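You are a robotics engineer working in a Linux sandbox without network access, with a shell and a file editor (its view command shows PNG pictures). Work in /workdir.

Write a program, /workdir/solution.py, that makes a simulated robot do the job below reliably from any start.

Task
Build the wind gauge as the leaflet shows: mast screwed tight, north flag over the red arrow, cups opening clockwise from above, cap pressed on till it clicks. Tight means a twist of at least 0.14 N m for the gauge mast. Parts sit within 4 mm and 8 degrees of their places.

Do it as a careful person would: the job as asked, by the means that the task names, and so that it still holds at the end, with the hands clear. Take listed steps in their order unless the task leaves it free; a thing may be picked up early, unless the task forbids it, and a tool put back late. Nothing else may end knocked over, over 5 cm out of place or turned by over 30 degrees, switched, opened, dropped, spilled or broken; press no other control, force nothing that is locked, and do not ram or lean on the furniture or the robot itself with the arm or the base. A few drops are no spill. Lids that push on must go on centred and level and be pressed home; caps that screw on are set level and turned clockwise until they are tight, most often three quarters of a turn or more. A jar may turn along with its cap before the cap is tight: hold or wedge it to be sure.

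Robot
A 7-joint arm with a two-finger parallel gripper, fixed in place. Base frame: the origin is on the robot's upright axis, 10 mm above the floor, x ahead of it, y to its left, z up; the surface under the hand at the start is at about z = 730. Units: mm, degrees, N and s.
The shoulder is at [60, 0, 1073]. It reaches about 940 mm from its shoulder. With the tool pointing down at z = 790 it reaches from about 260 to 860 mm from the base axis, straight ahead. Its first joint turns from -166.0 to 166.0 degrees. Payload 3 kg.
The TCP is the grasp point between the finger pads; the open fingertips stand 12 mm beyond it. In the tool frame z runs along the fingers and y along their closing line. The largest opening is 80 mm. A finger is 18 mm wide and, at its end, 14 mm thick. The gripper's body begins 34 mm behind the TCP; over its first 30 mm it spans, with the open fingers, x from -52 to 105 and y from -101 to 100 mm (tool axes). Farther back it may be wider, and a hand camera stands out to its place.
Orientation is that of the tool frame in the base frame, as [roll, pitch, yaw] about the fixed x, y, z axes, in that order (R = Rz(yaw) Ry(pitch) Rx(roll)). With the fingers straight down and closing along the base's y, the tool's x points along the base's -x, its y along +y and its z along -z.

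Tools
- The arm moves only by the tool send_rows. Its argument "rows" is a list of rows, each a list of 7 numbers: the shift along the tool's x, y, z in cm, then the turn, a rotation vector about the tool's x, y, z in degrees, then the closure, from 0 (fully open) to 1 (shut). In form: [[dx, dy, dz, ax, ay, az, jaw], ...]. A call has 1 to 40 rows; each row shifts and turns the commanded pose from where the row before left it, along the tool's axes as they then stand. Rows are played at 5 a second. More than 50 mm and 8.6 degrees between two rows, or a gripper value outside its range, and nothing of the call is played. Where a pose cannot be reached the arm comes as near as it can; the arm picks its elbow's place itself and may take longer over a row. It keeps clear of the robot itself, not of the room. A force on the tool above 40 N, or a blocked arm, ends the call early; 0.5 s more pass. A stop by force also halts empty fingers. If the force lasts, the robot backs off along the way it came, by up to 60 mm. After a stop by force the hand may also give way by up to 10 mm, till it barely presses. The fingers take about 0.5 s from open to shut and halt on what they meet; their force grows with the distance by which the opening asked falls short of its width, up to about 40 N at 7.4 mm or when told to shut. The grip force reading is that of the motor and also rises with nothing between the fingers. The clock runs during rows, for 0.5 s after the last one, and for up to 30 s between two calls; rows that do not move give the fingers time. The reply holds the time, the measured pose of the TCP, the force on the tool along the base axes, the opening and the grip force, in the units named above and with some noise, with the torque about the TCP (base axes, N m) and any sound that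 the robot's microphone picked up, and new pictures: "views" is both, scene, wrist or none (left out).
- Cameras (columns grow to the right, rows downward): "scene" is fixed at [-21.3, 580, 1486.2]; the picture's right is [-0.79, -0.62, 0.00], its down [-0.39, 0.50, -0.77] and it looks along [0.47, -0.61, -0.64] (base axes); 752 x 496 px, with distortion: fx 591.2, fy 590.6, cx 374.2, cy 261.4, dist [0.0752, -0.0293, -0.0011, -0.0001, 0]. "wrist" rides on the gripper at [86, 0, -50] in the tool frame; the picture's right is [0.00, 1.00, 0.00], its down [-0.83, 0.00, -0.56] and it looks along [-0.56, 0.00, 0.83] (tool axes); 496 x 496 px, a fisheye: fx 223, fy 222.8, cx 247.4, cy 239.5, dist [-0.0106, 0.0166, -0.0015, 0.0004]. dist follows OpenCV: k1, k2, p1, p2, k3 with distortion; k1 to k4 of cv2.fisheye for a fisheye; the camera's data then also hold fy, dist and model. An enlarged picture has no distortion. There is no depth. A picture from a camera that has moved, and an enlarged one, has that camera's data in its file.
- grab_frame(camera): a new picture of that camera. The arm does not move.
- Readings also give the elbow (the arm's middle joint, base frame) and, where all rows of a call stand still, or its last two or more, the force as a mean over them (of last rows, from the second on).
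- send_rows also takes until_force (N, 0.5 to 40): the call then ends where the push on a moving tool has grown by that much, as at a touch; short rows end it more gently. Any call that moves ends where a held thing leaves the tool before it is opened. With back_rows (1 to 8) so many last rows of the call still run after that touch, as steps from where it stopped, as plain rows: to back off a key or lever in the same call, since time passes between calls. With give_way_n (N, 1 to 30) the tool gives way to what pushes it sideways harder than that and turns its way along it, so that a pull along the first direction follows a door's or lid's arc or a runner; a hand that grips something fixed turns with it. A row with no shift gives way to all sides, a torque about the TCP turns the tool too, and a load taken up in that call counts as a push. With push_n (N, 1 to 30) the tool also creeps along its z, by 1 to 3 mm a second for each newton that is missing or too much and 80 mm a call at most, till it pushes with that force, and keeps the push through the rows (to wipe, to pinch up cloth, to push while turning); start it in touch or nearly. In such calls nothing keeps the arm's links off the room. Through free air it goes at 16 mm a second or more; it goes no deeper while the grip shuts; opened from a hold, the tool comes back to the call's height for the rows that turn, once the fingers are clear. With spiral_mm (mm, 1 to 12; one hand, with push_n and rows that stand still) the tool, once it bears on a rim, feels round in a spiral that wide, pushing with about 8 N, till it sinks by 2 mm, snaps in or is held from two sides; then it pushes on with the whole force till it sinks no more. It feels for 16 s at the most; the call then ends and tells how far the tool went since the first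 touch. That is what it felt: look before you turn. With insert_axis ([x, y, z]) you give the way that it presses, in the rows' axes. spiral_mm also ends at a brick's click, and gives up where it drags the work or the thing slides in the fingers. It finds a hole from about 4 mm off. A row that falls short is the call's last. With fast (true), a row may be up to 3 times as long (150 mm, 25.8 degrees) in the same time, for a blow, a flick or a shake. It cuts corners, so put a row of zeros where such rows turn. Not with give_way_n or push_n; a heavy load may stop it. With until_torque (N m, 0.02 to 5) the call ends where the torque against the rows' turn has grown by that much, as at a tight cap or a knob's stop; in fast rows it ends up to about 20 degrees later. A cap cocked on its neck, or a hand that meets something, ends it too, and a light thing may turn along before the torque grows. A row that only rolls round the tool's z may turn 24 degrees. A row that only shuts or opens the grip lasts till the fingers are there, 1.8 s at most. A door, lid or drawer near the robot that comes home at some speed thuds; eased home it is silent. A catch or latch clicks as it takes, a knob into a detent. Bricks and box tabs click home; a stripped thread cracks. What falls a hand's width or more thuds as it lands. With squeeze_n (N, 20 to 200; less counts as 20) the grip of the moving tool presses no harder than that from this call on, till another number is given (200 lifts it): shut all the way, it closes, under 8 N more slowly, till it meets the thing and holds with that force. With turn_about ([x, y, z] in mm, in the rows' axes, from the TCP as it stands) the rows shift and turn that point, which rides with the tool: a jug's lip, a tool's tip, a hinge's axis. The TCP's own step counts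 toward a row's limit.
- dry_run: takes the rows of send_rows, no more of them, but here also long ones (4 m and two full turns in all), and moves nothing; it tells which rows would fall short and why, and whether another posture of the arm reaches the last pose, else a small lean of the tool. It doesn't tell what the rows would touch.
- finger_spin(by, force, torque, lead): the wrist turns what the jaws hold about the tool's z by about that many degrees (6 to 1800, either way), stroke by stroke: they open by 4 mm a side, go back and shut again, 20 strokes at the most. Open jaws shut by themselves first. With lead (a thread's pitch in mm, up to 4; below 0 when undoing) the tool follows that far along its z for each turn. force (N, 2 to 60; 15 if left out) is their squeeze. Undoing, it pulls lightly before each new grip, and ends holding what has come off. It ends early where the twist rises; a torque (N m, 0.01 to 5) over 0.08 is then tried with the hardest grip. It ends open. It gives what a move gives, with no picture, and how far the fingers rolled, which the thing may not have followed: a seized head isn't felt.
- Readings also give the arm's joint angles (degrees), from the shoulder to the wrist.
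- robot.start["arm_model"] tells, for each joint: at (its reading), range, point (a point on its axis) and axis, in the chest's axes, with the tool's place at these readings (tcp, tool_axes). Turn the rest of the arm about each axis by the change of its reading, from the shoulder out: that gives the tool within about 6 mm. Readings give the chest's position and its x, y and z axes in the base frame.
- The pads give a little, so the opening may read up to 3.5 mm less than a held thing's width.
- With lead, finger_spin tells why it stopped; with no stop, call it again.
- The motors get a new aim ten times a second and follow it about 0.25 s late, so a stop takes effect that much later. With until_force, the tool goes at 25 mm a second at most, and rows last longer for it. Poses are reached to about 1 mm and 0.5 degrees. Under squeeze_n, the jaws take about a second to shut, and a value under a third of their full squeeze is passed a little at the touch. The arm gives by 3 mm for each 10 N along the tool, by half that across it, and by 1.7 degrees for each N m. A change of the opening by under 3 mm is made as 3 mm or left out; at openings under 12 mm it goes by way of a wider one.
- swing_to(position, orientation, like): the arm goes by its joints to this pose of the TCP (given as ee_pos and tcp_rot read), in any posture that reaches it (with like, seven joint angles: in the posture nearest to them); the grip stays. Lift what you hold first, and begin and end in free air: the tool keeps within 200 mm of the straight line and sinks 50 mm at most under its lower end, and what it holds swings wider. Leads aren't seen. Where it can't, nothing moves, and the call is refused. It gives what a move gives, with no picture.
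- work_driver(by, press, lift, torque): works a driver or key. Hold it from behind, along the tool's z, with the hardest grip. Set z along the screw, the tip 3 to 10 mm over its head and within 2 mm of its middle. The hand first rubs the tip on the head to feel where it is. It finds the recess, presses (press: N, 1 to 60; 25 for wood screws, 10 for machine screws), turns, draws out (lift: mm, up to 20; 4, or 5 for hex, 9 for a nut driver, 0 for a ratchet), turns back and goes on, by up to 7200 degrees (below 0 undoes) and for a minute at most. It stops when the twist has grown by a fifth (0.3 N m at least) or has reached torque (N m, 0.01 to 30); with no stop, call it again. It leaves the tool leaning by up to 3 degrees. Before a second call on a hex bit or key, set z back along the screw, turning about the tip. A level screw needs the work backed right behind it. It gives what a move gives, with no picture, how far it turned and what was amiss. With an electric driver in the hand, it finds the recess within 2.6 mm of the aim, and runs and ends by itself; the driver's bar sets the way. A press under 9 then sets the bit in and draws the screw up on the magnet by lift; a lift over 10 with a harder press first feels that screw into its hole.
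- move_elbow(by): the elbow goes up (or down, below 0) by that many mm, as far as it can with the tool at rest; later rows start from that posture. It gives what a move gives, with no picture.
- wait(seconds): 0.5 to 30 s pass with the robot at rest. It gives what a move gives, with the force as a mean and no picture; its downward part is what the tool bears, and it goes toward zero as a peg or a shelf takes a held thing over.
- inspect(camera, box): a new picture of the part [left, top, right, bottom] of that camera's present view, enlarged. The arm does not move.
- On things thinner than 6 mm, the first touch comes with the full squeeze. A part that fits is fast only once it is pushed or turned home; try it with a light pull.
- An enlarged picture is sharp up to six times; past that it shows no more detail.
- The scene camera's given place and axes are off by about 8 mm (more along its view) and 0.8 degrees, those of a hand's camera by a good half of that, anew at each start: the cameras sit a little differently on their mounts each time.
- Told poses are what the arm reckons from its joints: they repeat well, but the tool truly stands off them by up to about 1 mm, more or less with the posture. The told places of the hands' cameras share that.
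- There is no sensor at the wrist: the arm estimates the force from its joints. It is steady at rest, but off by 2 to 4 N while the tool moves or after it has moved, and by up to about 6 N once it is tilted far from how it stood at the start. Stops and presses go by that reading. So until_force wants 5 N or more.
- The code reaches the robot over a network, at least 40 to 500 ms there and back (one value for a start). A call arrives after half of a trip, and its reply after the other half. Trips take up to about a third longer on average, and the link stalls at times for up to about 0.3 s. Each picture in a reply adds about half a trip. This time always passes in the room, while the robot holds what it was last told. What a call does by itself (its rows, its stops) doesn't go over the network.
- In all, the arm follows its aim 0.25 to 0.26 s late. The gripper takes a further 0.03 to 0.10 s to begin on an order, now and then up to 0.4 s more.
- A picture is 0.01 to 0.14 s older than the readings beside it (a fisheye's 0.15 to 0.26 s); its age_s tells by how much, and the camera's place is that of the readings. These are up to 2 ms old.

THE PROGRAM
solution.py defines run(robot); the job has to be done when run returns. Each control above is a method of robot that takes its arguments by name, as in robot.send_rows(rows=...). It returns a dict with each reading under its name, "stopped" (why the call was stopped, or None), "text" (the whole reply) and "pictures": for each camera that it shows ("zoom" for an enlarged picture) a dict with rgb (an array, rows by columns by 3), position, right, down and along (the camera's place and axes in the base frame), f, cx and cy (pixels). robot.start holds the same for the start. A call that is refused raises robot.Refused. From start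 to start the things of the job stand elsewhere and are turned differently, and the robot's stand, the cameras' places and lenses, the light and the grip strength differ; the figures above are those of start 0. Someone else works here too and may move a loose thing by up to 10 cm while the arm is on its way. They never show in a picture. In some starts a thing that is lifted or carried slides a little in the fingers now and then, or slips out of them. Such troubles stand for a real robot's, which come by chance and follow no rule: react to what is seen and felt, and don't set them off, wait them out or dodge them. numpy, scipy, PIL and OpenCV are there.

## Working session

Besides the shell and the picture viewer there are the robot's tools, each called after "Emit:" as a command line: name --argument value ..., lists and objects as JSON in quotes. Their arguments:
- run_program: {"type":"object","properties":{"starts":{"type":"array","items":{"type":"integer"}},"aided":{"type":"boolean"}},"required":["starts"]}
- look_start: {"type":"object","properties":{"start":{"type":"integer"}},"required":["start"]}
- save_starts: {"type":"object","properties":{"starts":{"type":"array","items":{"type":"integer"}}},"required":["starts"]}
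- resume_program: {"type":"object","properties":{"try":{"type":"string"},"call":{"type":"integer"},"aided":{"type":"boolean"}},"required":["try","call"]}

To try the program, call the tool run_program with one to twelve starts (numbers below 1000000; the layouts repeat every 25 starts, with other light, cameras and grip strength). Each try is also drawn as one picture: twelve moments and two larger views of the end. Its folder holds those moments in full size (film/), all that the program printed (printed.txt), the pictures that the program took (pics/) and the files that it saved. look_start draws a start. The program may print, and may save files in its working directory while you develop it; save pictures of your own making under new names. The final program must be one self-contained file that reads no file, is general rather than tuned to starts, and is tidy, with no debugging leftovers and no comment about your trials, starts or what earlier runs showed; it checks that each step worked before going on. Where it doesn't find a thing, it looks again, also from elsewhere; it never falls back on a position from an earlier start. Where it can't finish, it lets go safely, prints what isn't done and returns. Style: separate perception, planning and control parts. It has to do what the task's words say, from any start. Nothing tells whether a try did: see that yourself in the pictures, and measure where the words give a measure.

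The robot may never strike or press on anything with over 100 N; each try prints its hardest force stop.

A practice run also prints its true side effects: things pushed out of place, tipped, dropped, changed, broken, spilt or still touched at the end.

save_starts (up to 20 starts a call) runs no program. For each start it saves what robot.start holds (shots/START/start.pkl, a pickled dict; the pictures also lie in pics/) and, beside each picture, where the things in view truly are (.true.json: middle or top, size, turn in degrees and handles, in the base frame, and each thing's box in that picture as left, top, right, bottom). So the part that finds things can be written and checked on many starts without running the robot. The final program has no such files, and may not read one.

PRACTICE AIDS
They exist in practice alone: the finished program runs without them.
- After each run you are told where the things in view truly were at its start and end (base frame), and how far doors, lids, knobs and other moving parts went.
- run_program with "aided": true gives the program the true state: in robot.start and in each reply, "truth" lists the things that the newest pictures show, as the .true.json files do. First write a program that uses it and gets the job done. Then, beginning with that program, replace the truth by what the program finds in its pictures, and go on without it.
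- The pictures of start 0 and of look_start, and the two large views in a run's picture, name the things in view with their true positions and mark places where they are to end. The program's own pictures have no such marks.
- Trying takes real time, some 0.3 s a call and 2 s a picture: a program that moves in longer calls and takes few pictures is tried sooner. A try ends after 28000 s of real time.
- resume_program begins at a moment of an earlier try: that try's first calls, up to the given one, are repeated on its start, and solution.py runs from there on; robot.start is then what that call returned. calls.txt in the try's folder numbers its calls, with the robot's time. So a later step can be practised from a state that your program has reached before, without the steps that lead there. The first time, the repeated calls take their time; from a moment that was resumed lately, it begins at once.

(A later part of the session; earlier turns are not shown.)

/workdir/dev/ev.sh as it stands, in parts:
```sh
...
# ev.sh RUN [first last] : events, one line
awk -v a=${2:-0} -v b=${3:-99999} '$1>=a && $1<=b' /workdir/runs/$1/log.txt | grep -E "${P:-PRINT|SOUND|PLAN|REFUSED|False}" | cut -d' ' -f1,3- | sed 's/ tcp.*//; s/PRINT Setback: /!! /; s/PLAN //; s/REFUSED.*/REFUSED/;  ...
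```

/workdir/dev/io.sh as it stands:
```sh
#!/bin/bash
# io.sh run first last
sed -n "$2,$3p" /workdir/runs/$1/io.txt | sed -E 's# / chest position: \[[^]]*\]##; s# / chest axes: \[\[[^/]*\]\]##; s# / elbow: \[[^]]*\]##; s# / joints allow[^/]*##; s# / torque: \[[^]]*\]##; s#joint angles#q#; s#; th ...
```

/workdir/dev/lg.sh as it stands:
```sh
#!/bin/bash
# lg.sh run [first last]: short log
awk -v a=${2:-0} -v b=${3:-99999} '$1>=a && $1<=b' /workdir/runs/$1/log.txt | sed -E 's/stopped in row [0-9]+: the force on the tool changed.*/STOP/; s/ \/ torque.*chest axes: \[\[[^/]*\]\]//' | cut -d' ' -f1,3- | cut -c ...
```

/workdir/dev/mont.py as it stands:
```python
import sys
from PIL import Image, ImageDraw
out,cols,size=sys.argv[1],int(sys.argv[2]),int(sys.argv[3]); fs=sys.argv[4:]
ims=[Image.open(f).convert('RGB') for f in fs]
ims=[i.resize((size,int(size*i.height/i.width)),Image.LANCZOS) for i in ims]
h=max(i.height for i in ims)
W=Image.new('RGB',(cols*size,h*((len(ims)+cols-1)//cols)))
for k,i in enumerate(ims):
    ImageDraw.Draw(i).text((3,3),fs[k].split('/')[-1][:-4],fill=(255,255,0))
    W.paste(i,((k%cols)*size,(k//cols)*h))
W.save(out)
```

Emit:
run_program --starts '[77,82,94,72,89,92,75,81,99,85,87,96]'

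```text
start 77: the program ran to its end; ended at 2518 s after 1392 calls; force stops 0; side effects: none; picture: runs/028_start77/film.png
truly, at the start (base frame, mm): compass cross middle [152.0, 759.0, 746.0], turned -22.0 degrees; north flag middle [868.0, 338.0, 749.0], turned 140.0 degrees; east flag middle [569.0, 422.0, 744.0], turned -128.0 degrees; south flag middle [780.0, 285.0, 744.0], turned 145.0 degrees; west flag middle [645.0, 278.0, 744.0], turned -178.0 degrees; brass bearing middle [299.0, 437.0, 744.0], turned -147.0 degrees; vane boom middle [142.0, 599.0, 748.0], turned -39.0 degrees; spacer sleeve middle [504.0, 620.0, 768.0], turned -150.0 degrees; three-armed rotor middle [362.0, 656.0, 748.0], turned -39.0 degrees; vane tail middle [565.0, 258.0, 771.0], turned -39.0 degrees; vane pointer middle [652.0, 188.0, 768.0], turned -39.0 degrees; wind cup middle [476.0, 275.0, 750.0], turned 54.0 degrees; wind cup middle [698.0, 411.0, 750.0], turned 163.0 degrees; wind cup middle [801.0, 173.0, 741.0], turned 139.0 degrees; gauge mast middle [458.0, 338.0, 821.0], turned -39.0 degrees; mast cap middle [395.0, 356.0, 749.0], turned 175.0 degrees
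truly, at the end (base frame, mm): compass cross middle [476.0, 518.0, 796.0], turned 50.0 degrees; north flag middle [534.0, 471.0, 817.0], turned -40.0 degrees; east flag middle [428.0, 461.0, 817.0], turned 50.0 degrees; south flag middle [418.0, 566.0, 817.0], turned -40.0 degrees; west flag middle [524.0, 576.0, 817.0], turned -130.0 degrees; vane boom middle [475.0, 519.0, 870.0], turned -39.0 degrees; spacer sleeve middle [476.0, 519.0, 908.0], turned -12.0 degrees; three-armed rotor middle [485.0, 532.0, 946.0], turned -34.0 degrees; vane tail middle [543.0, 463.0, 893.0], turned -39.0 degrees; vane pointer middle [413.0, 569.0, 890.0], turned 141.0 degrees; wind cup middle [513.0, 577.0, 978.0], turned 55.0 degrees; wind cup middle [406.0, 523.0, 978.0], turned 175.0 degrees; wind cup middle [509.0, 456.0, 978.0], turned -64.0 degrees; gauge mast middle [475.0, 518.0, 885.0], turned 69.0 degrees; mast cap middle [475.0, 518.0, 967.0], turned -168.0 degrees; wind gauge base middle [475.0, 518.0, 776.0], turned -39.0 degrees
The wind gauge is built.

start 82: the program ran to its end; ended at 2362 s after 904 calls; force stops 0; side effects: none; picture: runs/028_start82/film.png
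truly, at the start (base frame, mm): compass cross middle [382.0, 661.0, 747.0], turned -6.0 degrees; north flag middle [947.0, 116.0, 766.0], turned -35.0 degrees; east flag middle [525.0, 268.0, 745.0], turned 13.0 degrees; south flag middle [583.0, 72.0, 744.0], turned -46.0 degrees; west flag middle [805.0, 241.0, 745.0], turned -37.0 degrees; brass bearing middle [379.0, 375.0, 745.0], turned -13.0 degrees; vane boom middle [226.0, 580.0, 749.0], turned 120.0 degrees; spacer sleeve middle [625.0, 285.0, 769.0], turned 74.0 degrees; three-armed rotor middle [506.0, 542.0, 749.0], turned -51.0 degrees; vane tail middle [621.0, 111.0, 771.0], turned -51.0 degrees; vane pointer middle [692.0, 24.0, 768.0], turned -51.0 degrees; wind cup middle [816.0, 337.0, 747.0], turned -58.0 degrees; wind cup middle [666.0, -18.0, 751.0], turned -78.0 degrees; wind cup middle [898.0, 76.0, 751.0], turned -75.0 degrees; gauge mast middle [534.0, 211.0, 822.0], turned -51.0 degrees; mast cap middle [452.0, 256.0, 750.0], turned 52.0 degrees
truly, at the end (base frame, mm): compass cross middle [588.0, 383.0, 797.0], turned -53.0 degrees; north flag middle [915.0, 131.0, 756.0], turned 20.0 degrees; east flag middle [318.0, 448.0, 745.0], turned 142.0 degrees; south flag middle [656.0, 226.0, 767.0], turned 129.0 degrees; west flag middle [804.0, 241.0, 745.0], turned -37.0 degrees; brass bearing middle [379.0, 375.0, 745.0], turned -13.0 degrees; vane boom middle [226.0, 580.0, 749.0], turned 120.0 degrees; spacer sleeve middle [624.0, 284.0, 769.0], turned 74.0 degrees; three-armed rotor middle [506.0, 542.0, 749.0], turned -51.0 degrees; vane tail middle [621.0, 111.0, 771.0], turned -51.0 degrees; vane pointer middle [692.0, 24.0, 768.0], turned -51.0 degrees; wind cup middle [303.0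, 591.0, 751.0], turned 149.0 degrees; wind cup middle [666.0, -18.0, 751.0], turned -78.0 degrees; wind cup middle [898.0, 76.0, 751.0], turned -75.0 degrees; gauge mast middle [588.0, 383.0, 886.0], turned 157.0 degrees; mast cap middle [452.0, 256.0, 750.0], turned 52.0 degrees
Not done: north flag, west flag, east flag, south flag, brass bearing, vane boom, vane pointer, vane tail, spacer sleeve, three-armed rotor, wind cup, wind cup, wind cup, mast cap.

start 94: the program ran to its end; ended at 2827 s after 1370 calls; force stops 0; side effects: none; picture: runs/028_start94/film.png
truly, at the start (base frame, mm): compass cross middle [155.0, 646.0, 765.0], turned 4.0 degrees; north flag middle [545.0, 152.0, 764.0], turned 159.0 degrees; east flag middle [586.0, 383.0, 764.0], turned 22.0 degrees; south flag middle [806.0, 185.0, 776.0], turned -169.0 degrees; west flag middle [615.0, 39.0, 764.0], turned -115.0 degrees; brass bearing middle [138.0, 386.0, 763.0], turned -127.0 degrees; vane boom middle [36.0, 505.0, 767.0], turned -68.0 degrees; spacer sleeve middle [292.0, 364.0, 787.0], turned 10.0 degrees; three-armed rotor middle [298.0, 552.0, 767.0], turned -41.0 degrees; vane tail middle [489.0, 148.0, 790.0], turned -41.0 degrees; vane pointer middle [574.0, 75.0, 787.0], turned -41.0 degrees; wind cup middle [560.0, 290.0, 769.0], turned -151.0 degrees; wind cup middle [725.0, 106.0, 769.0], turned -35.0 degrees; wind cup middle [656.0, 286.0, 769.0], turned -78.0 degrees; gauge mast middle [385.0, 231.0, 840.0], turned -41.0 degrees; mast cap middle [352.0, 259.0, 768.0], turned 47.0 degrees
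truly, at the end (base frame, mm): compass cross middle [408.0, 408.0, 815.0], turned 48.0 degrees; north flag middle [464.0, 358.0, 836.0], turned -42.0 degrees; east flag middle [358.0, 352.0, 836.0], turned 48.0 degrees; south flag middle [352.0, 458.0, 836.0], turned -42.0 degrees; west flag middle [458.0, 464.0, 836.0], turned 48.0 degrees; brass bearing middle [408.0, 408.0, 875.0], turned -149.0 degrees; vane boom middle [408.0, 408.0, 889.0], turned 139.0 degrees; spacer sleeve middle [408.0, 408.0, 927.0], turned 108.0 degrees; three-armed rotor middle [419.0, 421.0, 965.0], turned -39.0 degrees; vane tail middle [474.0, 350.0, 912.0], turned -41.0 degrees; vane pointer middle [348.0, 461.0, 909.0], turned 139.0 degrees; wind cup middle [451.0, 463.0, 997.0], turned 51.0 degrees; wind cup middle [434.0, 343.0, 997.0], turned -69.0 degrees; wind cup middle [339.0, 418.0, 997.0], turned 171.0 degrees; gauge mast middle [408.0, 408.0, 904.0], turned -51.0 degrees; mast cap middle [408.0, 408.0, 987.0], turned 108.0 degrees
The wind gauge is built.

start 72: the program ran to its end; ended at 2594 s after 1408 calls; force stops 0; side effects: none; picture: runs/028_start72/film.png
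truly, at the start (base frame, mm): compass cross middle [299.0, 680.0, 758.0], turned -77.0 degrees; north flag middle [797.0, -82.0, 768.0], turned -19.0 degrees; east flag middle [702.0, 228.0, 756.0], turned -137.0 degrees; south flag middle [768.0, 186.0, 756.0], turned 120.0 degrees; west flag middle [701.0, -69.0, 756.0], turned 16.0 degrees; brass bearing middle [398.0, 251.0, 756.0], turned 158.0 degrees; vane boom middle [204.0, 446.0, 760.0], turned -71.0 degrees; spacer sleeve middle [528.0, 210.0, 780.0], turned 112.0 degrees; three-armed rotor middle [486.0, 489.0, 760.0], turned -47.0 degrees; vane tail middle [633.0, 67.0, 782.0], turned -47.0 degrees; vane pointer middle [710.0, -14.0, 779.0], turned -47.0 degrees; wind cup middle [654.0, 171.0, 762.0], turned -136.0 degrees; wind cup middle [791.0, 217.0, 763.0], turned 74.0 degrees; wind cup middle [784.0, 88.0, 762.0], turned -61.0 degrees; gauge mast middle [539.0, 161.0, 833.0], turned -47.0 degrees; mast cap middle [622.0, 142.0, 761.0], turned -136.0 degrees
truly, at the end (base frame, mm): compass cross middle [581.0, 338.0, 808.0], turned 131.0 degrees; north flag middle [631.0, 282.0, 828.0], turned 131.0 degrees; east flag middle [525.0, 288.0, 828.0], turned 41.0 degrees; south flag middle [532.0, 394.0, 828.0], turned 131.0 degrees; west flag middle [637.0, 388.0, 828.0], turned 41.0 degrees; brass bearing middle [582.0, 338.0, 868.0], turned 97.0 degrees; vane boom middle [581.0, 338.0, 882.0], turned 131.0 degrees; spacer sleeve middle [581.0, 338.0, 920.0], turned -7.0 degrees; three-armed rotor middle [564.0, 341.0, 958.0], turned 83.0 degrees; vane tail middle [639.0, 272.0, 904.0], turned -49.0 degrees; vane pointer middle [528.0, 399.0, 901.0], turned 132.0 degrees; wind cup middle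 [609.0, 274.0, 990.0], turned -67.0 degrees; wind cup middle [623.0, 395.0, 990.0], turned 53.0 degrees; wind cup middle [512.0, 347.0, 990.0], turned 173.0 degrees; gauge mast middle [581.0, 338.0, 897.0], turned 37.0 degrees; mast cap middle [581.0, 338.0, 979.0], turned -27.0 degrees
The wind gauge is built.

start 89: the program ran to its end; ended at 2574 s after 1438 calls; force stops 0; side effects: none; picture: runs/028_start89/film.png
truly, at the start (base frame, mm): compass cross middle [184.0, 661.0, 765.0], turned 29.0 degrees; north flag middle [834.0, 104.0, 762.0], turned 101.0 degrees; east flag middle [721.0, 451.0, 754.0], turned -42.0 degrees; south flag middle [728.0, 281.0, 763.0], turned -152.0 degrees; west flag middle [799.0, 256.0, 763.0], turned 35.0 degrees; brass bearing middle [458.0, 199.0, 763.0], turned -87.0 degrees; vane boom middle [148.0, 463.0, 767.0], turned -61.0 degrees; spacer sleeve middle [479.0, 309.0, 787.0], turned 129.0 degrees; three-armed rotor middle [396.0, 549.0, 767.0], turned -38.0 degrees; vane tail middle [603.0, 153.0, 790.0], turned -38.0 degrees; vane pointer middle [690.0, 83.0, 786.0], turned -38.0 degrees; wind cup middle [694.0, 355.0, 769.0], turned -108.0 degrees; wind cup middle [811.0, 283.0, 773.0], turned 62.0 degrees; wind cup middle [911.0, 261.0, 775.0], turned 1.0 degrees; gauge mast middle [495.0, 232.0, 840.0], turned -38.0 degrees; mast cap middle [310.0, 338.0, 768.0], turned -86.0 degrees
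truly, at the end (base frame, mm): compass cross middle [512.0, 416.0, 815.0], turned 138.0 degrees; north flag middle [569.0, 366.0, 835.0], turned -42.0 degrees; east flag middle [463.0, 360.0, 835.0], turned -132.0 degrees; south flag middle [457.0, 465.0, 835.0], turned -41.0 degrees; west flag middle [562.0, 472.0, 835.0], turned -132.0 degrees; brass bearing middle [512.0, 416.0, 875.0], turned -62.0 degrees; vane boom middle [512.0, 416.0, 889.0], turned 141.0 degrees; spacer sleeve middle [512.0, 416.0, 927.0], turned 57.0 degrees; three-armed rotor middle [523.0, 429.0, 965.0], turned -38.0 degrees; vane tail middle [580.0, 361.0, 911.0], turned -39.0 degrees; vane pointer middle [450.0, 467.0, 908.0], turned 141.0 degrees; wind cup middle [554.0, 472.0, 997.0], turned 52.0 degrees; wind cup middle [540.0, 351.0, 997.0], turned -68.0 degrees; wind cup middle [443.0, 425.0, 997.0], turned 172.0 degrees; gauge mast middle [512.0, 416.0, 904.0], turned -100.0 degrees; mast cap middle [512.0, 416.0, 986.0], turned -144.0 degrees
The wind gauge is built.

start 92: the program ran to its end; ended at 3764 s after 2042 calls; force stops 2, the hardest at 40 N; side effects: none; picture: runs/028_start92/film.png
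truly, at the start (base frame, mm): compass cross middle [317.0, 766.0, 758.0], turned 4.0 degrees; north flag middle [669.0, 176.0, 757.0], turned 95.0 degrees; east flag middle [751.0, 559.0, 750.0], turned -48.0 degrees; south flag middle [779.0, 239.0, 757.0], turned 102.0 degrees; west flag middle [718.0, 296.0, 757.0], turned 34.0 degrees; brass bearing middle [447.0, 420.0, 756.0], turned 38.0 degrees; vane boom middle [177.0, 644.0, 760.0], turned 167.0 degrees; spacer sleeve middle [416.0, 539.0, 780.0], turned 43.0 degrees; three-armed rotor middle [459.0, 670.0, 760.0], turned -41.0 degrees; vane tail middle [645.0, 263.0, 783.0], turned -41.0 degrees; vane pointer middle [729.0, 189.0, 780.0], turned -41.0 degrees; wind cup middle [643.0, 335.0, 762.0], turned 171.0 degrees; wind cup middle [808.0, 181.0, 762.0], turned 21.0 degrees; wind cup middle [874.0, 288.0, 762.0], turned 51.0 degrees; gauge mast middle [542.0, 348.0, 834.0], turned -41.0 degrees; mast cap middle [469.0, 351.0, 761.0], turned -129.0 degrees
truly, at the end (base frame, mm): compass cross middle [569.0, 529.0, 808.0], turned 137.0 degrees; north flag middle [624.0, 478.0, 829.0], turned 137.0 degrees; east flag middle [518.0, 474.0, 829.0], turned -133.0 degrees; south flag middle [514.0, 580.0, 829.0], turned 137.0 degrees; west flag middle [620.0, 584.0, 829.0], turned -132.0 degrees; brass bearing middle [569.0, 529.0, 868.0], turned 37.0 degrees; vane boom middle [569.0, 529.0, 882.0], turned 137.0 degrees; spacer sleeve middle [569.0, 529.0, 920.0], turned -79.0 degrees; three-armed rotor middle [576.0, 514.0, 958.0], turned -155.0 degrees; vane tail middle [634.0, 469.0, 905.0], turned -43.0 degrees; vane pointer middle [510.0, 583.0, 902.0], turned 137.0 degrees; wind cup middle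 [499.0, 534.0, 991.0], turned 175.0 degrees; wind cup middle [601.0, 467.0, 991.0], turned -66.0 degrees; wind cup middle [608.0, 588.0, 991.0], turned 55.0 degrees; gauge mast middle [569.0, 529.0, 898.0], turned 39.0 degrees; mast cap middle [569.0, 529.0, 980.0], turned 0.0 degrees
The wind gauge is built.

start 75: the program ran to its end; ended at 2090 s after 1238 calls; force stops 0; side effects: none; picture: runs/028_start75/film.png
truly, at the start (base frame, mm): compass cross middle [208.0, 624.0, 759.0], turned -63.0 degrees; north flag middle [760.0, 163.0, 757.0], turned -45.0 degrees; east flag middle [571.0, 424.0, 762.0], turned -40.0 degrees; south flag middle [636.0, 123.0, 757.0], turned -42.0 degrees; west flag middle [775.0, 255.0, 778.0], turned -65.0 degrees; brass bearing middle [281.0, 423.0, 757.0], turned -121.0 degrees; vane boom middle [128.0, 431.0, 761.0], turned 18.0 degrees; spacer sleeve middle [365.0, 346.0, 781.0], turned -75.0 degrees; three-armed rotor middle [379.0, 494.0, 761.0], turned -40.0 degrees; vane tail middle [572.0, 91.0, 783.0], turned -40.0 degrees; vane pointer middle [658.0, 19.0, 780.0], turned -40.0 degrees; wind cup middle [662.0, 313.0, 763.0], turned -131.0 degrees; wind cup middle [710.0, 26.0, 763.0], turned -28.0 degrees; wind cup middle [868.0, 208.0, 767.0], turned -36.0 degrees; gauge mast middle [468.0, 173.0, 834.0], turned -40.0 degrees; mast cap middle [228.0, 332.0, 762.0], turned -82.0 degrees
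truly, at the end (base frame, mm): compass cross middle [489.0, 352.0, 809.0], turned -133.0 degrees; north flag middle [544.0, 300.0, 829.0], turned -43.0 degrees; east flag middle [438.0, 297.0, 829.0], turned 47.0 degrees; south flag middle [435.0, 403.0, 829.0], turned 137.0 degrees; west flag middle [541.0, 407.0, 829.0], turned -133.0 degrees; brass bearing middle [490.0, 352.0, 869.0], turned 149.0 degrees; vane boom middle [489.0, 352.0, 883.0], turned -40.0 degrees; spacer sleeve middle [489.0, 352.0, 921.0], turned 42.0 degrees; three-armed rotor middle [495.0, 336.0, 959.0], turned -158.0 degrees; vane tail middle [556.0, 295.0, 905.0], turned -40.0 degrees; vane pointer middle [428.0, 404.0, 902.0], turned 140.0 degrees; wind cup middle [531.0, 407.0, 991.0], turned 51.0 degrees; wind cup middle [516.0, 287.0, 991.0], turned -68.0 degrees; wind cup middle [419.0, 361.0, 991.0], turned 172.0 degrees; gauge mast middle [489.0, 352.0, 898.0], turned -38.0 degrees; mast cap middle [489.0, 352.0, 980.0], turned -102.0 degrees
The wind gauge is built.

start 81: the program ran to its end; ended at 2376 s after 1301 calls; force stops 0; side effects: none; picture: runs/028_start81/film.png
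truly, at the start (base frame, mm): compass cross middle [209.0, 737.0, 764.0], turned -170.0 degrees; north flag middle [769.0, 94.0, 761.0], turned 47.0 degrees; east flag middle [633.0, 436.0, 762.0], turned -9.0 degrees; south flag middle [563.0, 126.0, 762.0], turned -92.0 degrees; west flag middle [625.0, 64.0, 762.0], turned -3.0 degrees; brass bearing middle [357.0, 361.0, 762.0], turned -45.0 degrees; vane boom middle [185.0, 560.0, 766.0], turned -45.0 degrees; spacer sleeve middle [524.0, 639.0, 777.0], turned 101.0 degrees; three-armed rotor middle [399.0, 588.0, 766.0], turned -143.0 degrees; vane tail middle [572.0, 178.0, 789.0], turned -45.0 degrees; vane pointer middle [651.0, 99.0, 786.0], turned -45.0 degrees; wind cup middle [658.0, 336.0, 768.0], turned 149.0 degrees; wind cup middle [740.0, 214.0, 768.0], turned -153.0 degrees; wind cup middle [717.0, 62.0, 768.0], turned -8.0 degrees; gauge mast middle [473.0, 268.0, 839.0], turned -45.0 degrees; mast cap middle [308.0, 406.0, 767.0], turned 58.0 degrees
truly, at the end (base frame, mm): compass cross middle [508.0, 444.0, 814.0], turned 134.0 degrees; north flag middle [560.0, 390.0, 835.0], turned 134.0 degrees; east flag middle [454.0, 392.0, 835.0], turned 44.0 degrees; south flag middle [455.0, 498.0, 835.0], turned 134.0 degrees; west flag middle [561.0, 496.0, 835.0], turned 44.0 degrees; brass bearing middle [508.0, 444.0, 874.0], turned -113.0 degrees; vane boom middle [507.0, 444.0, 888.0], turned -45.0 degrees; spacer sleeve middle [508.0, 444.0, 926.0], turned -162.0 degrees; three-armed rotor middle [519.0, 457.0, 964.0], turned -41.0 degrees; vane tail middle [570.0, 382.0, 911.0], turned -45.0 degrees; vane pointer middle [450.0, 501.0, 908.0], turned 135.0 degrees; wind cup middle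 [534.0, 379.0, 996.0], turned -71.0 degrees; wind cup middle [551.0, 500.0, 996.0], turned 49.0 degrees; wind cup middle [439.0, 455.0, 996.0], turned 169.0 degrees; gauge mast middle [508.0, 444.0, 903.0], turned 10.0 degrees; mast cap middle [508.0, 444.0, 985.0], turned 173.0 degrees
The wind gauge is built.

start 99: the program ran to its end; ended at 2284 s after 1256 calls; force stops 0; side effects: none; picture: runs/028_start99/film.png
truly, at the start (base frame, mm): compass cross middle [235.0, 659.0, 750.0], turned -61.0 degrees; north flag middle [656.0, -40.0, 748.0], turned -47.0 degrees; east flag middle [582.0, 250.0, 748.0], turned 74.0 degrees; south flag middle [531.0, 54.0, 748.0], turned 35.0 degrees; west flag middle [830.0, 95.0, 748.0], turned -97.0 degrees; brass bearing middle [343.0, 461.0, 748.0], turned 47.0 degrees; vane boom middle [128.0, 547.0, 752.0], turned 141.0 degrees; spacer sleeve middle [562.0, 296.0, 772.0], turned -72.0 degrees; three-armed rotor middle [418.0, 522.0, 752.0], turned -48.0 degrees; vane tail middle [557.0, 98.0, 775.0], turned -48.0 degrees; vane pointer middle [632.0, 15.0, 771.0], turned -48.0 degrees; wind cup middle [409.0, 252.0, 754.0], turned 115.0 degrees; wind cup middle [832.0, 201.0, 768.0], turned -38.0 degrees; wind cup middle [702.0, 143.0, 754.0], turned -134.0 degrees; gauge mast middle [464.0, 193.0, 825.0], turned -48.0 degrees; mast cap middle [295.0, 365.0, 753.0], turned 96.0 degrees
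truly, at the end (base frame, mm): compass cross middle [508.0, 369.0, 800.0], turned -49.0 degrees; north flag middle [557.0, 313.0, 820.0], turned -49.0 degrees; east flag middle [452.0, 319.0, 820.0], turned 42.0 degrees; south flag middle [458.0, 425.0, 820.0], turned 132.0 degrees; west flag middle [564.0, 418.0, 820.0], turned 41.0 degrees; brass bearing middle [508.0, 369.0, 860.0], turned 14.0 degrees; vane boom middle [508.0, 369.0, 874.0], turned 132.0 degrees; spacer sleeve middle [508.0, 368.0, 912.0], turned -35.0 degrees; three-armed rotor middle [512.0, 352.0, 950.0], turned -165.0 degrees; vane tail middle [567.0, 303.0, 897.0], turned -48.0 degrees; vane pointer middle [454.0, 428.0, 893.0], turned 132.0 degrees; wind cup middle [557.0, 419.0, 982.0], turned 45.0 degrees; wind cup middle [527.0, 301.0, 982.0], turned -75.0 degrees; wind cup middle [440.0, 385.0, 982.0], turned 164.0 degrees; gauge mast middle [508.0, 368.0, 889.0], turned -23.0 degrees; mast cap middle [508.0, 368.0, 971.0], turned -145.0 degrees
The wind gauge is built.

start 85: the program ran to its end; ended at 2108 s after 1266 calls; force stops 0; side effects: none; picture: runs/028_start85/film.png
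truly, at the start (base frame, mm): compass cross middle [184.0, 679.0, 750.0], turned 167.0 degrees; north flag middle [694.0, -1.0, 748.0], turned -139.0 degrees; east flag middle [469.0, 169.0, 748.0], turned 156.0 degrees; south flag middle [643.0, 35.0, 748.0], turned 144.0 degrees; west flag middle [567.0, 60.0, 748.0], turned -162.0 degrees; brass bearing middle [342.0, 178.0, 748.0], turned -12.0 degrees; vane boom middle [83.0, 496.0, 752.0], turned -99.0 degrees; spacer sleeve middle [312.0, 317.0, 772.0], turned -142.0 degrees; three-armed rotor middle [369.0, 501.0, 752.0], turned -48.0 degrees; vane tail middle [503.0, 75.0, 774.0], turned -48.0 degrees; vane pointer middle [578.0, -9.0, 771.0], turned -48.0 degrees; wind cup middle [592.0, 225.0, 754.0], turned -117.0 degrees; wind cup middle [591.0, -105.0, 753.0], turned 20.0 degrees; wind cup middle [563.0, 121.0, 754.0], turned 169.0 degrees; gauge mast middle [411.0, 171.0, 825.0], turned -48.0 degrees; mast cap middle [301.0, 238.0, 753.0], turned -76.0 degrees
truly, at the end (base frame, mm): compass cross middle [457.0, 345.0, 800.0], turned 130.0 degrees; north flag middle [505.0, 287.0, 820.0], turned -49.0 degrees; east flag middle [400.0, 296.0, 820.0], turned 40.0 degrees; south flag middle [408.0, 402.0, 820.0], turned 130.0 degrees; west flag middle [514.0, 393.0, 820.0], turned 40.0 degrees; brass bearing middle [457.0, 345.0, 860.0], turned 80.0 degrees; vane boom middle [457.0, 345.0, 874.0], turned 131.0 degrees; spacer sleeve middle [457.0, 344.0, 912.0], turned -136.0 degrees; three-armed rotor middle [461.0, 328.0, 950.0], turned -166.0 degrees; vane tail middle [514.0, 278.0, 896.0], turned -49.0 degrees; vane pointer middle [404.0, 405.0, 893.0], turned 131.0 degrees; wind cup middle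 [477.0, 277.0, 982.0], turned -76.0 degrees; wind cup middle [506.0, 394.0, 982.0], turned 43.0 degrees; wind cup middle [390.0, 363.0, 982.0], turned 163.0 degrees; gauge mast middle [457.0, 345.0, 889.0], turned -46.0 degrees; mast cap middle [457.0, 345.0, 971.0], turned -129.0 degrees
The wind gauge is built.

start 87: the program ran to its end; ended at 2057 s after 1224 calls; force stops 0; side effects: none; picture: runs/028_start87/film.png
truly, at the start (base frame, mm): compass cross middle [245.0, 758.0, 757.0], turned 94.0 degrees; north flag middle [766.0, 191.0, 756.0], turned 49.0 degrees; east flag middle [581.0, 385.0, 756.0], turned 116.0 degrees; south flag middle [713.0, 341.0, 756.0], turned -110.0 degrees; west flag middle [604.0, 174.0, 756.0], turned -90.0 degrees; brass bearing middle [360.0, 437.0, 755.0], turned 17.0 degrees; vane boom middle [110.0, 630.0, 759.0], turned 144.0 degrees; spacer sleeve middle [437.0, 398.0, 779.0], turned 127.0 degrees; three-armed rotor middle [412.0, 641.0, 759.0], turned -41.0 degrees; vane tail middle [603.0, 237.0, 782.0], turned -41.0 degrees; vane pointer middle [688.0, 164.0, 779.0], turned -41.0 degrees; wind cup middle [547.0, 221.0, 761.0], turned -46.0 degrees; wind cup middle [675.0, 245.0, 761.0], turned 154.0 degrees; wind cup middle [754.0, 107.0, 761.0], turned -62.0 degrees; gauge mast middle [499.0, 320.0, 832.0], turned -41.0 degrees; mast cap middle [401.0, 362.0, 760.0], turned -145.0 degrees
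truly, at the end (base frame, mm): compass cross middle [521.0, 499.0, 807.0], turned -42.0 degrees; north flag middle [577.0, 449.0, 828.0], turned -42.0 degrees; east flag middle [470.0, 444.0, 828.0], turned 48.0 degrees; south flag middle [465.0, 550.0, 828.0], turned 138.0 degrees; west flag middle [571.0, 555.0, 828.0], turned 48.0 degrees; brass bearing middle [521.0, 499.0, 867.0], turned 56.0 degrees; vane boom middle [521.0, 499.0, 881.0], turned 139.0 degrees; spacer sleeve middle [521.0, 499.0, 919.0], turned 57.0 degrees; three-armed rotor middle [527.0, 483.0, 957.0], turned -159.0 degrees; vane tail middle [588.0, 442.0, 904.0], turned -41.0 degrees; vane pointer middle [461.0, 552.0, 901.0], turned 139.0 degrees; wind cup middle [452.0, 509.0, 989.0], turned 171.0 degrees; wind cup middle [564.0, 554.0, 989.0], turned 51.0 degrees; wind cup middle [547.0, 434.0, 989.0], turned -69.0 degrees; gauge mast middle [521.0, 499.0, 896.0], turned 72.0 degrees; mast cap middle [521.0, 499.0, 979.0], turned -156.0 degrees
The wind gauge is built.

start 96: the program ran to its end; ended at 2640 s after 1254 calls; force stops 0; side effects: none; picture: runs/028_start96/film.png
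truly, at the start (base frame, mm): compass cross middle [251.0, 700.0, 764.0], turned 109.0 degrees; north flag middle [699.0, 246.0, 763.0], turned 53.0 degrees; east flag middle [537.0, 467.0, 768.0], turned 130.0 degrees; south flag middle [479.0, 54.0, 763.0], turned 30.0 degrees; west flag middle [539.0, 3.0, 763.0], turned -44.0 degrees; brass bearing middle [342.0, 295.0, 762.0], turned -166.0 degrees; vane boom middle [153.0, 548.0, 766.0], turned -52.0 degrees; spacer sleeve middle [294.0, 428.0, 786.0], turned -140.0 degrees; three-armed rotor middle [380.0, 556.0, 766.0], turned -52.0 degrees; vane tail middle [491.0, 123.0, 789.0], turned -52.0 degrees; vane pointer middle [561.0, 35.0, 786.0], turned -52.0 degrees; wind cup middle [637.0, 315.0, 771.0], turned 40.0 degrees; wind cup middle [587.0, 78.0, 768.0], turned -71.0 degrees; gauge mast middle [404.0, 224.0, 840.0], turned -52.0 degrees; mast cap middle [239.0, 486.0, 767.0], turned 93.0 degrees
truly, at the end (base frame, mm): compass cross middle [460.0, 398.0, 814.0], turned 37.0 degrees; north flag middle [505.0, 338.0, 835.0], turned 127.0 degrees; east flag middle [400.0, 352.0, 835.0], turned -143.0 degrees; south flag middle [414.0, 458.0, 835.0], turned 127.0 degrees; west flag middle [519.0, 443.0, 835.0], turned 37.0 degrees; brass bearing middle [459.0, 398.0, 874.0], turned 121.0 degrees; vane boom middle [459.0, 398.0, 888.0], turned -51.0 degrees; spacer sleeve middle [460.0, 398.0, 926.0], turned 1.0 degrees; three-armed rotor middle [463.0, 380.0, 964.0], turned -169.0 degrees; vane tail middle [514.0, 329.0, 911.0], turned -51.0 degrees; vane pointer middle [409.0, 460.0, 908.0], turned 129.0 degrees; wind cup middle [393.0, 418.0, 997.0], turned 160.0 degrees; wind cup middle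 [473.0, 329.0, 997.0], turned -79.0 degrees; wind cup middle [511.0, 445.0, 997.0], turned 41.0 degrees; gauge mast middle [460.0, 397.0, 904.0], turned 150.0 degrees; mast cap middle [460.0, 397.0, 986.0], turned 46.0 degrees
The wind gauge is built.
```

```bash
cd /workdir; for r in runs/028_start*; do echo "$r: $(grep -a Setback $r/printed.txt | sort | uniq -c | sed 's/Setback: //' | tr -s ' ' | tr '\n' ';')"; done; cat dev/ev.sh; dev/ev.sh 028_start82 | cut -c1-150 | sed -n '1,90p'
```

```text
runs/028_start72: 
runs/028_start75: 
runs/028_start77: 
runs/028_start81: 
runs/028_start82: 
runs/028_start85: 
runs/028_start87: 
runs/028_start89: 
runs/028_start92: 
runs/028_start94: 
runs/028_start96: 
runs/028_start99: 
#!/bin/bash
# ev.sh RUN [first last] : events, one line
awk -v a=${2:-0} -v b=${3:-99999} '$1>=a && $1<=b' /workdir/runs/$1/log.txt | grep -E "${P:-PRINT|SOUND|PLAN|REFUSED|False}" | cut -d' ' -f1,3- | sed 's/ tcp.*//; s/PRINT Setback: /!! /; s/PLAN //; s/REFUSED.*/REFUSED/; s/compass //; s/vane //g; s/wind //; s/three-armed //; s/gauge //; s/spacer //; s/brass //' | cut -c1-90 | awk '{k=$0; sub(/^[0-9]+ /,"",k); if(k!=p) print; p=k}' | tr '\n' ';'; echo
55 east flag -> park R c4.6 -11>-11;83 cup -> park h7 c2.8 +25>+34;108 cross -> base h0 c1.2 +0>+0;156 mast -> base h11 c1.2 +0>+0;268 south flag -> h
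```

```bash
cd /workdir && for r in runs/028_start*; do echo "$r: $(grep -a 'PRINT Setback' $r/log.txt | sed 's/.*Setback: //' | cut -c1-60 | sort | uniq -c | tr -s ' ' | tr '\n' ';')"; done; dev/ev.sh 028_start82; echo; dev/ev.sh 028_start92
```

```text
runs/028_start72:  1 the wind cup can't be brought to its place in this grip.;
runs/028_start75: 
runs/028_start77:  1 the hand met something on its way out.;
runs/028_start81: 
runs/028_start82:  1 the jaws missed the north flag.; 15 the north flag is nowhere to be seen.;
runs/028_start85: 
runs/028_start87: 
runs/028_start89:  1 a swing was stopped.;
runs/028_start92:  3 a swing was stopped.; 1 the east flag can't be brought to its place in this grip.; 1 the hand has no way to take the south flag.; 1 the hand met something on its way out.;
runs/028_start94:  1 the wind cup doesn't find its way in.;
runs/028_start96: 
runs/028_start99: 
55 east flag -> park R c4.6 -11>-11;83 cup -> park h7 c2.8 +25>+34;108 cross -> base h0 c1.2 +0>+0;156 mast -> base h11 c1.2 +0>+0;268 south flag -> holder h0 c4.7 +80>-27;318 north flag -> park R c9.0 +44>+44;333 !! the jaws missed the north flag.;391 !! the north flag is nowhere to be seen.;904 PRINT Not done: north flag, west flag, east flag, south flag, bearing, boom, pointer, ;

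49 west flag -> park R c6.0 -3>-3;85 east flag -> park R c16.1 +36>+36;100 REFUSED;106 !! the east flag can't be brought to its place in this grip.;108 SOUND ['heard: thud'];122 east flag -> park h0 c2.5 -4>-5;147 cross -> base h5 c1.4 -5>-4;220 mast -> base h8 c1.2 +0>+0;329 south flag -> park h2 c8.3 +0>+0;354 south flag -> cross h0 c5.9 -20>+79;374 !! a swing was stopped.;383 south flag -> cross h0 c7.7 +40>-59;427 south flag -> holder h0 c2.5 +40>+39;477 north flag -> park R c4.5 -3>-3;506 north flag -> park h0 c7.8 +0>+0;530 north flag -> cross h0 c5.6 +50>-50;579 west flag -> park h0 c8.7 +0>+0;603 west flag -> cross h0 c6.7 -25>+74;646 west flag -> cross h1 c2.3 +5>+5;695 east flag -> cross h0 c4.1 -25>+74;757 sleeve -> park h10 c1.1 +0>+0;795 rotor -> park h1 c1.5 +0>+0;808 !! a swing was stopped.;827 !! the hand has no way to take the south flag.;833 south flag -> holder h0 c4.7 -10>-9;852 !! a swing was stopped.;867 south flag -> park R c3.7 +3>+3;907 east flag -> holder h1 c1.1 -20>-19;943 south flag -> cross h0 c6.6 +50>-50;975 REFUSED;1033 east flag -> cross h1 c1.0 -10>-9;1083 bearing -> mast h0 c3.3 +39>+39;1136 boom -> mast h1 c2.6 -15>-14;1189 pointer -> boom h0 c0.7 +0>+0;1241 tail -> boom h0 c0.7 +0>+5;1293 sleeve -> mast h4 c1.2 +0>+0;1350 rotor -> mast h2 c1.3 +0>+0;1400 cup -> rotor h6 c2.7 +10>-81;1454 cup -> holder h4 c6.6 +55>-44;1496 cup -> rotor h6 c1.0 +0>-3;1548 cup -> park h7 c11.0 +45>+44;1560 !! the hand met something on its way out.;1575 cup -> park h7 c12.0 +50>+50;1588 REFUSED;1602 cup -> holder h4 c5.8 +55>-44;1660 cup -> rotor h5 c1.0 +15>+17;1797 mast cap -> mast h4 c1.6 +5>+5;1904 SOUND ['heard: snap'];2002 PRINT The is built.;
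```

```bash
cd /workdir && dev/lg.sh 028_start82 310 470 | grep -a -v "stock [^n]" | cut -c1-140 | head -60
```

```text
312 #36 measure south flag 0.88 [0.4 -0.2 0.3 -0 0.1 -0.1]
318 #37 examine north flag 0.81
318 PLAN north flag -> park R c9.0 +44>+44 tcp[1.9 1.3 19.3]
323 #38 hover north flag 0.76 [-0.3 -0.3 0 -0.1 0 0.1]
326 step 32.40 32.40 [1.4 -1.7 -1.2]
327 step 28.40 28.40 [1.4 -1.6 -1.4]
328 step 24.40 24.50 [1.5 -1.6 -1.2]
329 step 20.40 20.50 [1.5 -1.6 -1.2]
330 step 16.40 16.60 [1.4 -1.6 -1.2]
331 step 12.40 12.60 [1.3 -1.5 -1.3]
332 shut 0.00 27.09 [-0.4 1 0.6 0.1 -0.2 -0.2]
333 PRINT Setback: the jaws missed the north flag.
340 #39 examine north flag 0.25
343 stock north flag 0.57 [926 125 751 -12 -44 -29]
343 #40 stock
349 #41 examine north flag 0.27
364 stock north flag 0.53 [900 140 741 -0 -16 153]
364 #42 stock
370 #43 examine north flag 0.15
385 stock north flag 0.46 [931 126 740 9 -115 -66]
385 #44 stock
391 #45 examine north flag 0.20
391 PRINT Setback: the north flag is nowhere to be seen.
406 stock north flag 0.41 [920 127 744 -77 20 133]
406 #46 stock
413 #47 examine north flag 0.06
428 stock north flag 0.15 [909 172 747 64 13 -40]
428 #48 stock
428 PRINT Setback: the north flag is nowhere to be seen.
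443 stock north flag 0.34 [611 349 745 -2 -2 126]
443 #49 stock
449 #50 examine north flag 0.30
464 stock north flag 0.35 [922 172 736 85 -14 -27]
464 #51 stock
470 #52 examine north flag 0.10
470 PRINT Setback: the north flag is nowhere to be seen.
```

```bash
cd /workdir && python3 dev/mont.py pics/a.png 4 440 runs/028_start82/ov/{037,039,041,043}_?.jpg
```

```text
(no output)
```

View /workdir/pics/a.png

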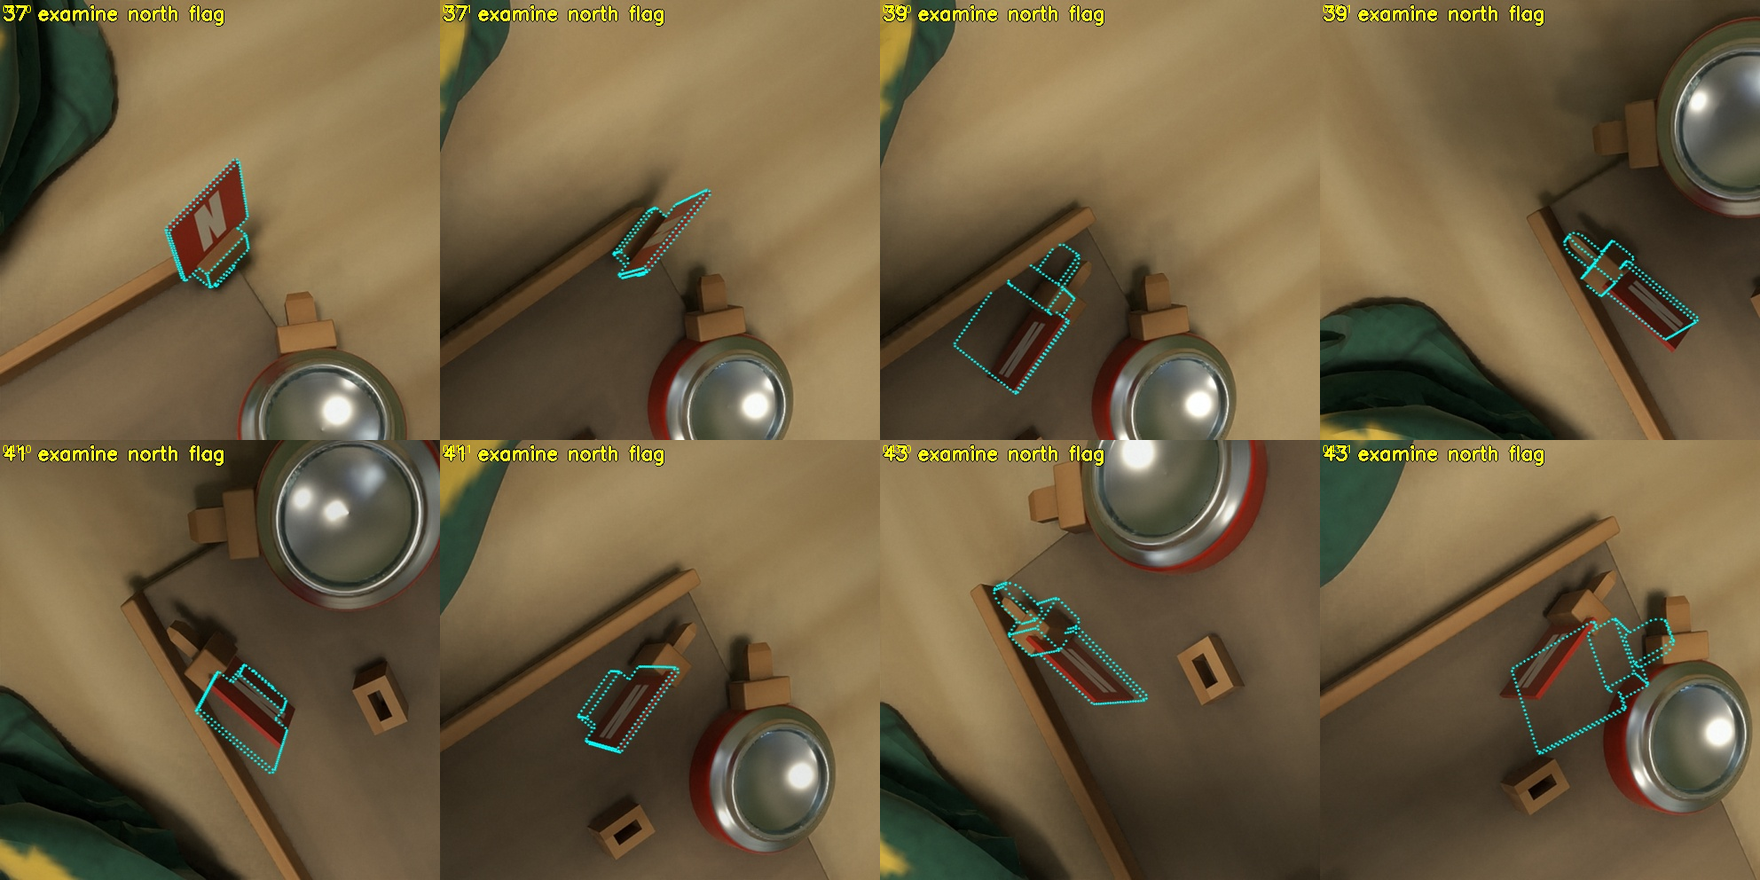

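```bash
cd /workdir && sed -n '120,206p' src/20_kit.py; dev/lg.sh 028_start92 350 385 | cut -c1-150; dev/io.sh 028_start92 370 376 | cut -c1-330
```

```text
class Kind:
    """A kind of part.

    It looks the same after a turn of period degrees about its z; 0 stands for round.
    rests are the ways in which it usually lies, falls those after a tumble.
    Let go in one of its teeters, it drops back into its rest.
    """
    name: str
    shape: Shape
    period: float
    holds: list = ()
    rests: tuple = (np.eye(4),)
    falls: tuple = ()
    teeters: tuple = ()

    def twins(self, step=30):
        """The turns that leave the part looking the same."""
        return [turn("z", angle) for angle in np.arange(0, 360, self.period or step)]

    @property
    def has_tenon(self):
        return self.shape.low[2] < -1


def flag_kind(name, paint):
    edges = Hold(turn("z", 90), 32.0, patch((0, 0), (8, 40)), [(0, z, 0.5) for z in (13, 18, 24, 30, 35)], LIGHT_SQUEEZE)
    faces = Hold(np.eye(4), 1.6, patch((-16, 16), (12, 40)), [(0, 30, 0)])
    return Kind(name + " flag", flag_shape(paint), 180, [edges, faces, *foot_holds()],
                rests=(turn("x", 100), np.eye(4)), falls=(turn("y", 60),))


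def vane_kind(name, outline, paint, anchors, tilts_on_edge):
    faces = Hold(np.eye(4), 1.6, patch((-8, 22), (14, 32)), anchors)
    beside_sheet = [(side * x, z, 1.0) for side in (1, -1) for x in (10.5, 12, 13.5) for z in (8, 10.5, 13)]
    half_foot = Hold(turn("z", 90), 20.0, patch((-5, 5), (1, 9)), beside_sheet)
    return Kind(name, footed_shape([sheet(outline, 1.6, paint)]), 360, [faces, half_foot, *foot_holds()],
                falls=(turn("x", 97), turn("x", -97), *(turn("y", tilt) for tilt in tilts_on_edge)))


ON_SIDE, UPSIDE_DOWN = turn("x", 90), turn("x", 180)
BASE = Kind("base", base_shape(), 360)
CROSS = Kind("compass cross",
             spoked_shape(4, CROSS_REACH, box(span(30), span(30), (0, ARM_HEIGHT), "white"),
                          lambda z: rectangle(16.6, 16.6, z), "white"), 90,
             [Hold(turn("z", angle), 42.4, patch((0, 0), (0, ARM_HEIGHT)), [(0, 7, 0)]) for angle in (45, 135)]
             + arm_holds(4, CROSS_REACH + 9))
BOOM = Kind("vane boom", spinner_shape(2, BOOM_REACH, "blue"), 180, arm_holds(2, BOOM_REACH + 9))
ROTOR = Kind("three-armed rotor", spinner_shape(3, ROTOR_REACH, "black"), 120, arm_holds(3, ROTOR_REACH + 9))
BEARING = Kind("brass bearing", tube_shape(11, BEARING_HEIGHT, "brass"), 0,
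               round_holds(11, (0, BEARING_HEIGHT), [(5, 0)]), falls=(ON_SIDE,))
SLEEVE = Kind("spacer sleeve", tube_shape(8, SLEEVE_HEIGHT, "pale"), 0,
              round_holds(8, (0, SLEEVE_HEIGHT), [(57, 0), (50, 0)]), falls=(ON_SIDE,))
CAP = Kind("mast cap",
           Shape([lathe([(8.5, 0), (9, 0.5), (9, 16), (5, CAP_HEIGHT)], "green")], [Mark(circle(4.1, 0), -UP)], 1.5), 0,
           round_holds(9, (0, 16), [(10, 0), (15, 0), (18, 0)]), falls=(ON_SIDE, UPSIDE_DOWN),
           teeters=tuple(shift(z=3) @ turn(axis, angle) for axis in "xy" for angle in (-20, 20)))
MAST = Kind("gauge mast", Shape([lathe([(10, 0), (10, MAST_FOOT)], sides=12),
                                 lathe([(4, MAST_FOOT), (4, MAST_LENGTH - 3), (2.7, MAST_LENGTH)])], spacing=2.0), 0,
            round_holds(4, (MAST_FOOT, MAST_LENGTH - 3), [(MAST_LENGTH - 20, 0), (MAST_FOOT + 15, 1.5)]),
            falls=(turn("x", 93),))
TAIL = vane_kind("vane tail", [(-12, 8), (45, 8), (55, 50), (15, 50), (-12, 22)], "orange", [(11, 23, 0)], (27, -65, -90))
POINTER = vane_kind("vane pointer", [(-10, 6), (40, 24), (-10, 42)], "black", [(1, 24, 0)], (46, -65, -90))
FLAGS = [flag_kind(*pair) for pair in (("north", "red"), ("east", "yellow"), ("south", "green"), ("west", "purple"))]
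NORTH, EAST, SOUTH, WEST = FLAGS
CUP = Kind("wind cup", cup_shape(), 360,
           round_holds(CUP_RADIUS, (-9.6, 6.1), [(-2, 0)], CUP_AXIS) + foot_holds(), (ON_SIDE, turn("x", -90), np.eye(4)))
SPINNERS = (BOOM, ROTOR)
KINDS = [CROSS, BOOM, ROTOR, MAST, TAIL, POINTER, CUP, CUP, CUP, *FLAGS, SLEEVE, CAP, BEARING]

# The tray that carries the base, in the base's frame: x is north, the rim is on the side of +y.
TABLE_LEVEL, TRAY_FRONT = -9.0, -210.0
HOLDERS = ([shift(165 + 72 * k, -45) for k in range(4)] + [shift(180 + 95 * k, 55) for k in range(3)]
           + [shift(210, -144), shift(330, -144)])
HOLDER = Kind("holder", Shape([box(span(18), span(12), (0, ARM_HEIGHT))], [Mark(rectangle(10.45, 4.45, ARM_HEIGHT), UP)], 1.5), 180)
MAST_RING = shift(100, -150)
FITTINGS = [(Shape([box(span(109), (114, 120), (0, 12))], spacing=3.0), shift(109 * (k - 3.5))) for k in range(8)]
FITTINGS += [(Shape([lathe([(3, 0), (3, 20)], sides=8)], spacing=2.0), shift(-160, -105)),
             (Shape([lathe([(18, 0), (18, 20.5)], sides=16)], spacing=2.0), MAST_RING)]
GROUND = [box(span(872), (TRAY_FRONT, 120), (-60, 0)), box(span(1200), (-255, 600), (-90, TABLE_LEVEL))]
# Beyond the bench's end and behind the work there are other things, which the hand stays away from.
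KEEP_OUT = [box((600, 900), (-900, 900), (-100, 900)), box(span(1300), (215, 700), (-100, 45)),
            box((270, 430), (180, 700), (-100, 45))]
LEAFLET = Kind("leaflet", Shape([box(span(420), (0, 1), (0, 302), "white").moved(turn("x", -29))], spacing=6.0), 360)
LEAFLET_BULK = Shape([Solid([(x, y, z) for x in span(424) for y, z in ((-2, -2), (146, 266), (250, -2))])], spacing=6.0)
LEAFLET_NEAREST = shift(0, 125, TABLE_LEVEL)
# Loose parts may be anywhere in this layer, so the hand only moves slowly in it.
CLUTTER = box(span(1200), (-255, 600), (-90, 55))
354 #42 examine south flag 0.85
354 PLAN south flag -> compass cross h0 c5.9 -20>+79 tcp[0 10.9 17.1]
360 #43 measure compass cross 0.89 [-0.1 0.1 -0 0 -0 -1.5]
366 #44 hover south flag 0.86 [-0.8 -0.1 -1 0 0.2 -0]
369 shut 31.00 32.00 [-0.2 -0.6 0.5 0.2 0 0.1]
372 #45 held south flag 0.76 [-0.3 -0 -0.6 0 -0 0.1] 31.00
374 PRINT Setback: a swing was stopped.
383 #46 examine south flag 0.87
383 PLAN south flag -> compass cross h0 c7.7 +40>-59 tcp[0 11.9 17.9]
370 send_rows {'rows': (6, '[-10.3 -0.1 -28.2 0 0 0]'), 'until_force': 15} -> t: 795.6 / ee_pos: [253.2, 708.0, 794.5] / tcp_rot: [-179.8, 20.0, -60.7] / force: [-1.2, 0.3, 1.7] / opening: 31.0 / gripper_force: 17.0 / q: [65.7, 49.5, 9.2, 91.2, 17.1, 27.1, -62.8]/ stops so far: 2, the hardest at 40 N
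371 wait {'seconds': 0.5} -> t: 796.9 / ee_pos: [253.1, 708.1, 794.3] / tcp_rot: [-179.8, 20.0, -60.7] / force: [-1.1, 0.3, 1.9] / mean force: [-1.25, 0.32, 1.77] / opening: 31.0 / gripper_force: 16.9 / q: [65.7, 49.5, 9.2, 91.2, 17.1, 27.1, -62.8] / stops so far: 2, the hardest at 40 N
372 inspect {'camera': 'wrist', 'box': '[161 250 336 420]'} -> 2.03 times; it has an f, cx and cy of its own
373 send_rows {'rows': (4, '[-16.4 -0.2 -45.1 0 0 0]')} -> t: 800.2 / ee_pos: [252.9, 707.8, 842.2] / tcp_rot: [-179.8, 20.0, -60.7] / force: [-1.8, 0.6, 2.5] / opening: 31.0 / gripper_force: 16.6 / q: [66.7, 43.9, 7.8, 93.1, 18.0, 30.8, -62.1]/ stops so far: 2, the hardest at 40 N
374 swing_to {'position': '[524.9 468.3 1161.2]', 'orientation': '[178.8 -80 137.5]', 'like': '[14.2 31.1 16.7 82.4 66 99 65.2]'} -> t: 802.2 / ee_pos: [273.1, 698.9, 849.4] / tcp_rot: [-179.7, 16.9, -69.7] / force: [-2.0, -0.8, 1.3] / opening: 15.8 / gripper_force: 0.1 / q: [69.9, 42.3, 2.6, 93.9, 16.4, 31.4, -51.7] / stops so 
375 send_rows {'rows': (1, '[0 0 0 0 0 0]'), 'squeeze_n': 20.0} -> t: 803.1 / ee_pos: [272.3, 699.2, 849.5] / tcp_rot: [-179.7, 16.8, -69.7] / force: [-2.3, -0.5, 1.7] / mean force: [-2.32, -0.49, 1.3] / opening: 0.0 / gripper_force: 0.2 / q: [69.9, 42.4, 2.7, 93.8, 16.3, 31.5, -51.7]/ stops so far: 2, the hardest at 40 N
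376 send_rows {'rows': (1, '[0 0 0 0 0 0]'), 'squeeze_n': 200.0} -> t: 804.3 / ee_pos: [272.4, 699.2, 849.4] / tcp_rot: [-179.8, 16.8, -69.7] / force: [-2.3, -0.5, 1.7] / mean force: [-2.35, -0.45, 1.59] / opening: 39.9 / gripper_force: 0.1 / q: [69.8, 42.4, 2.7, 93.8, 16.3, 31.5, -51.7]/ stops so far: 2, the hardest at 40 N
```

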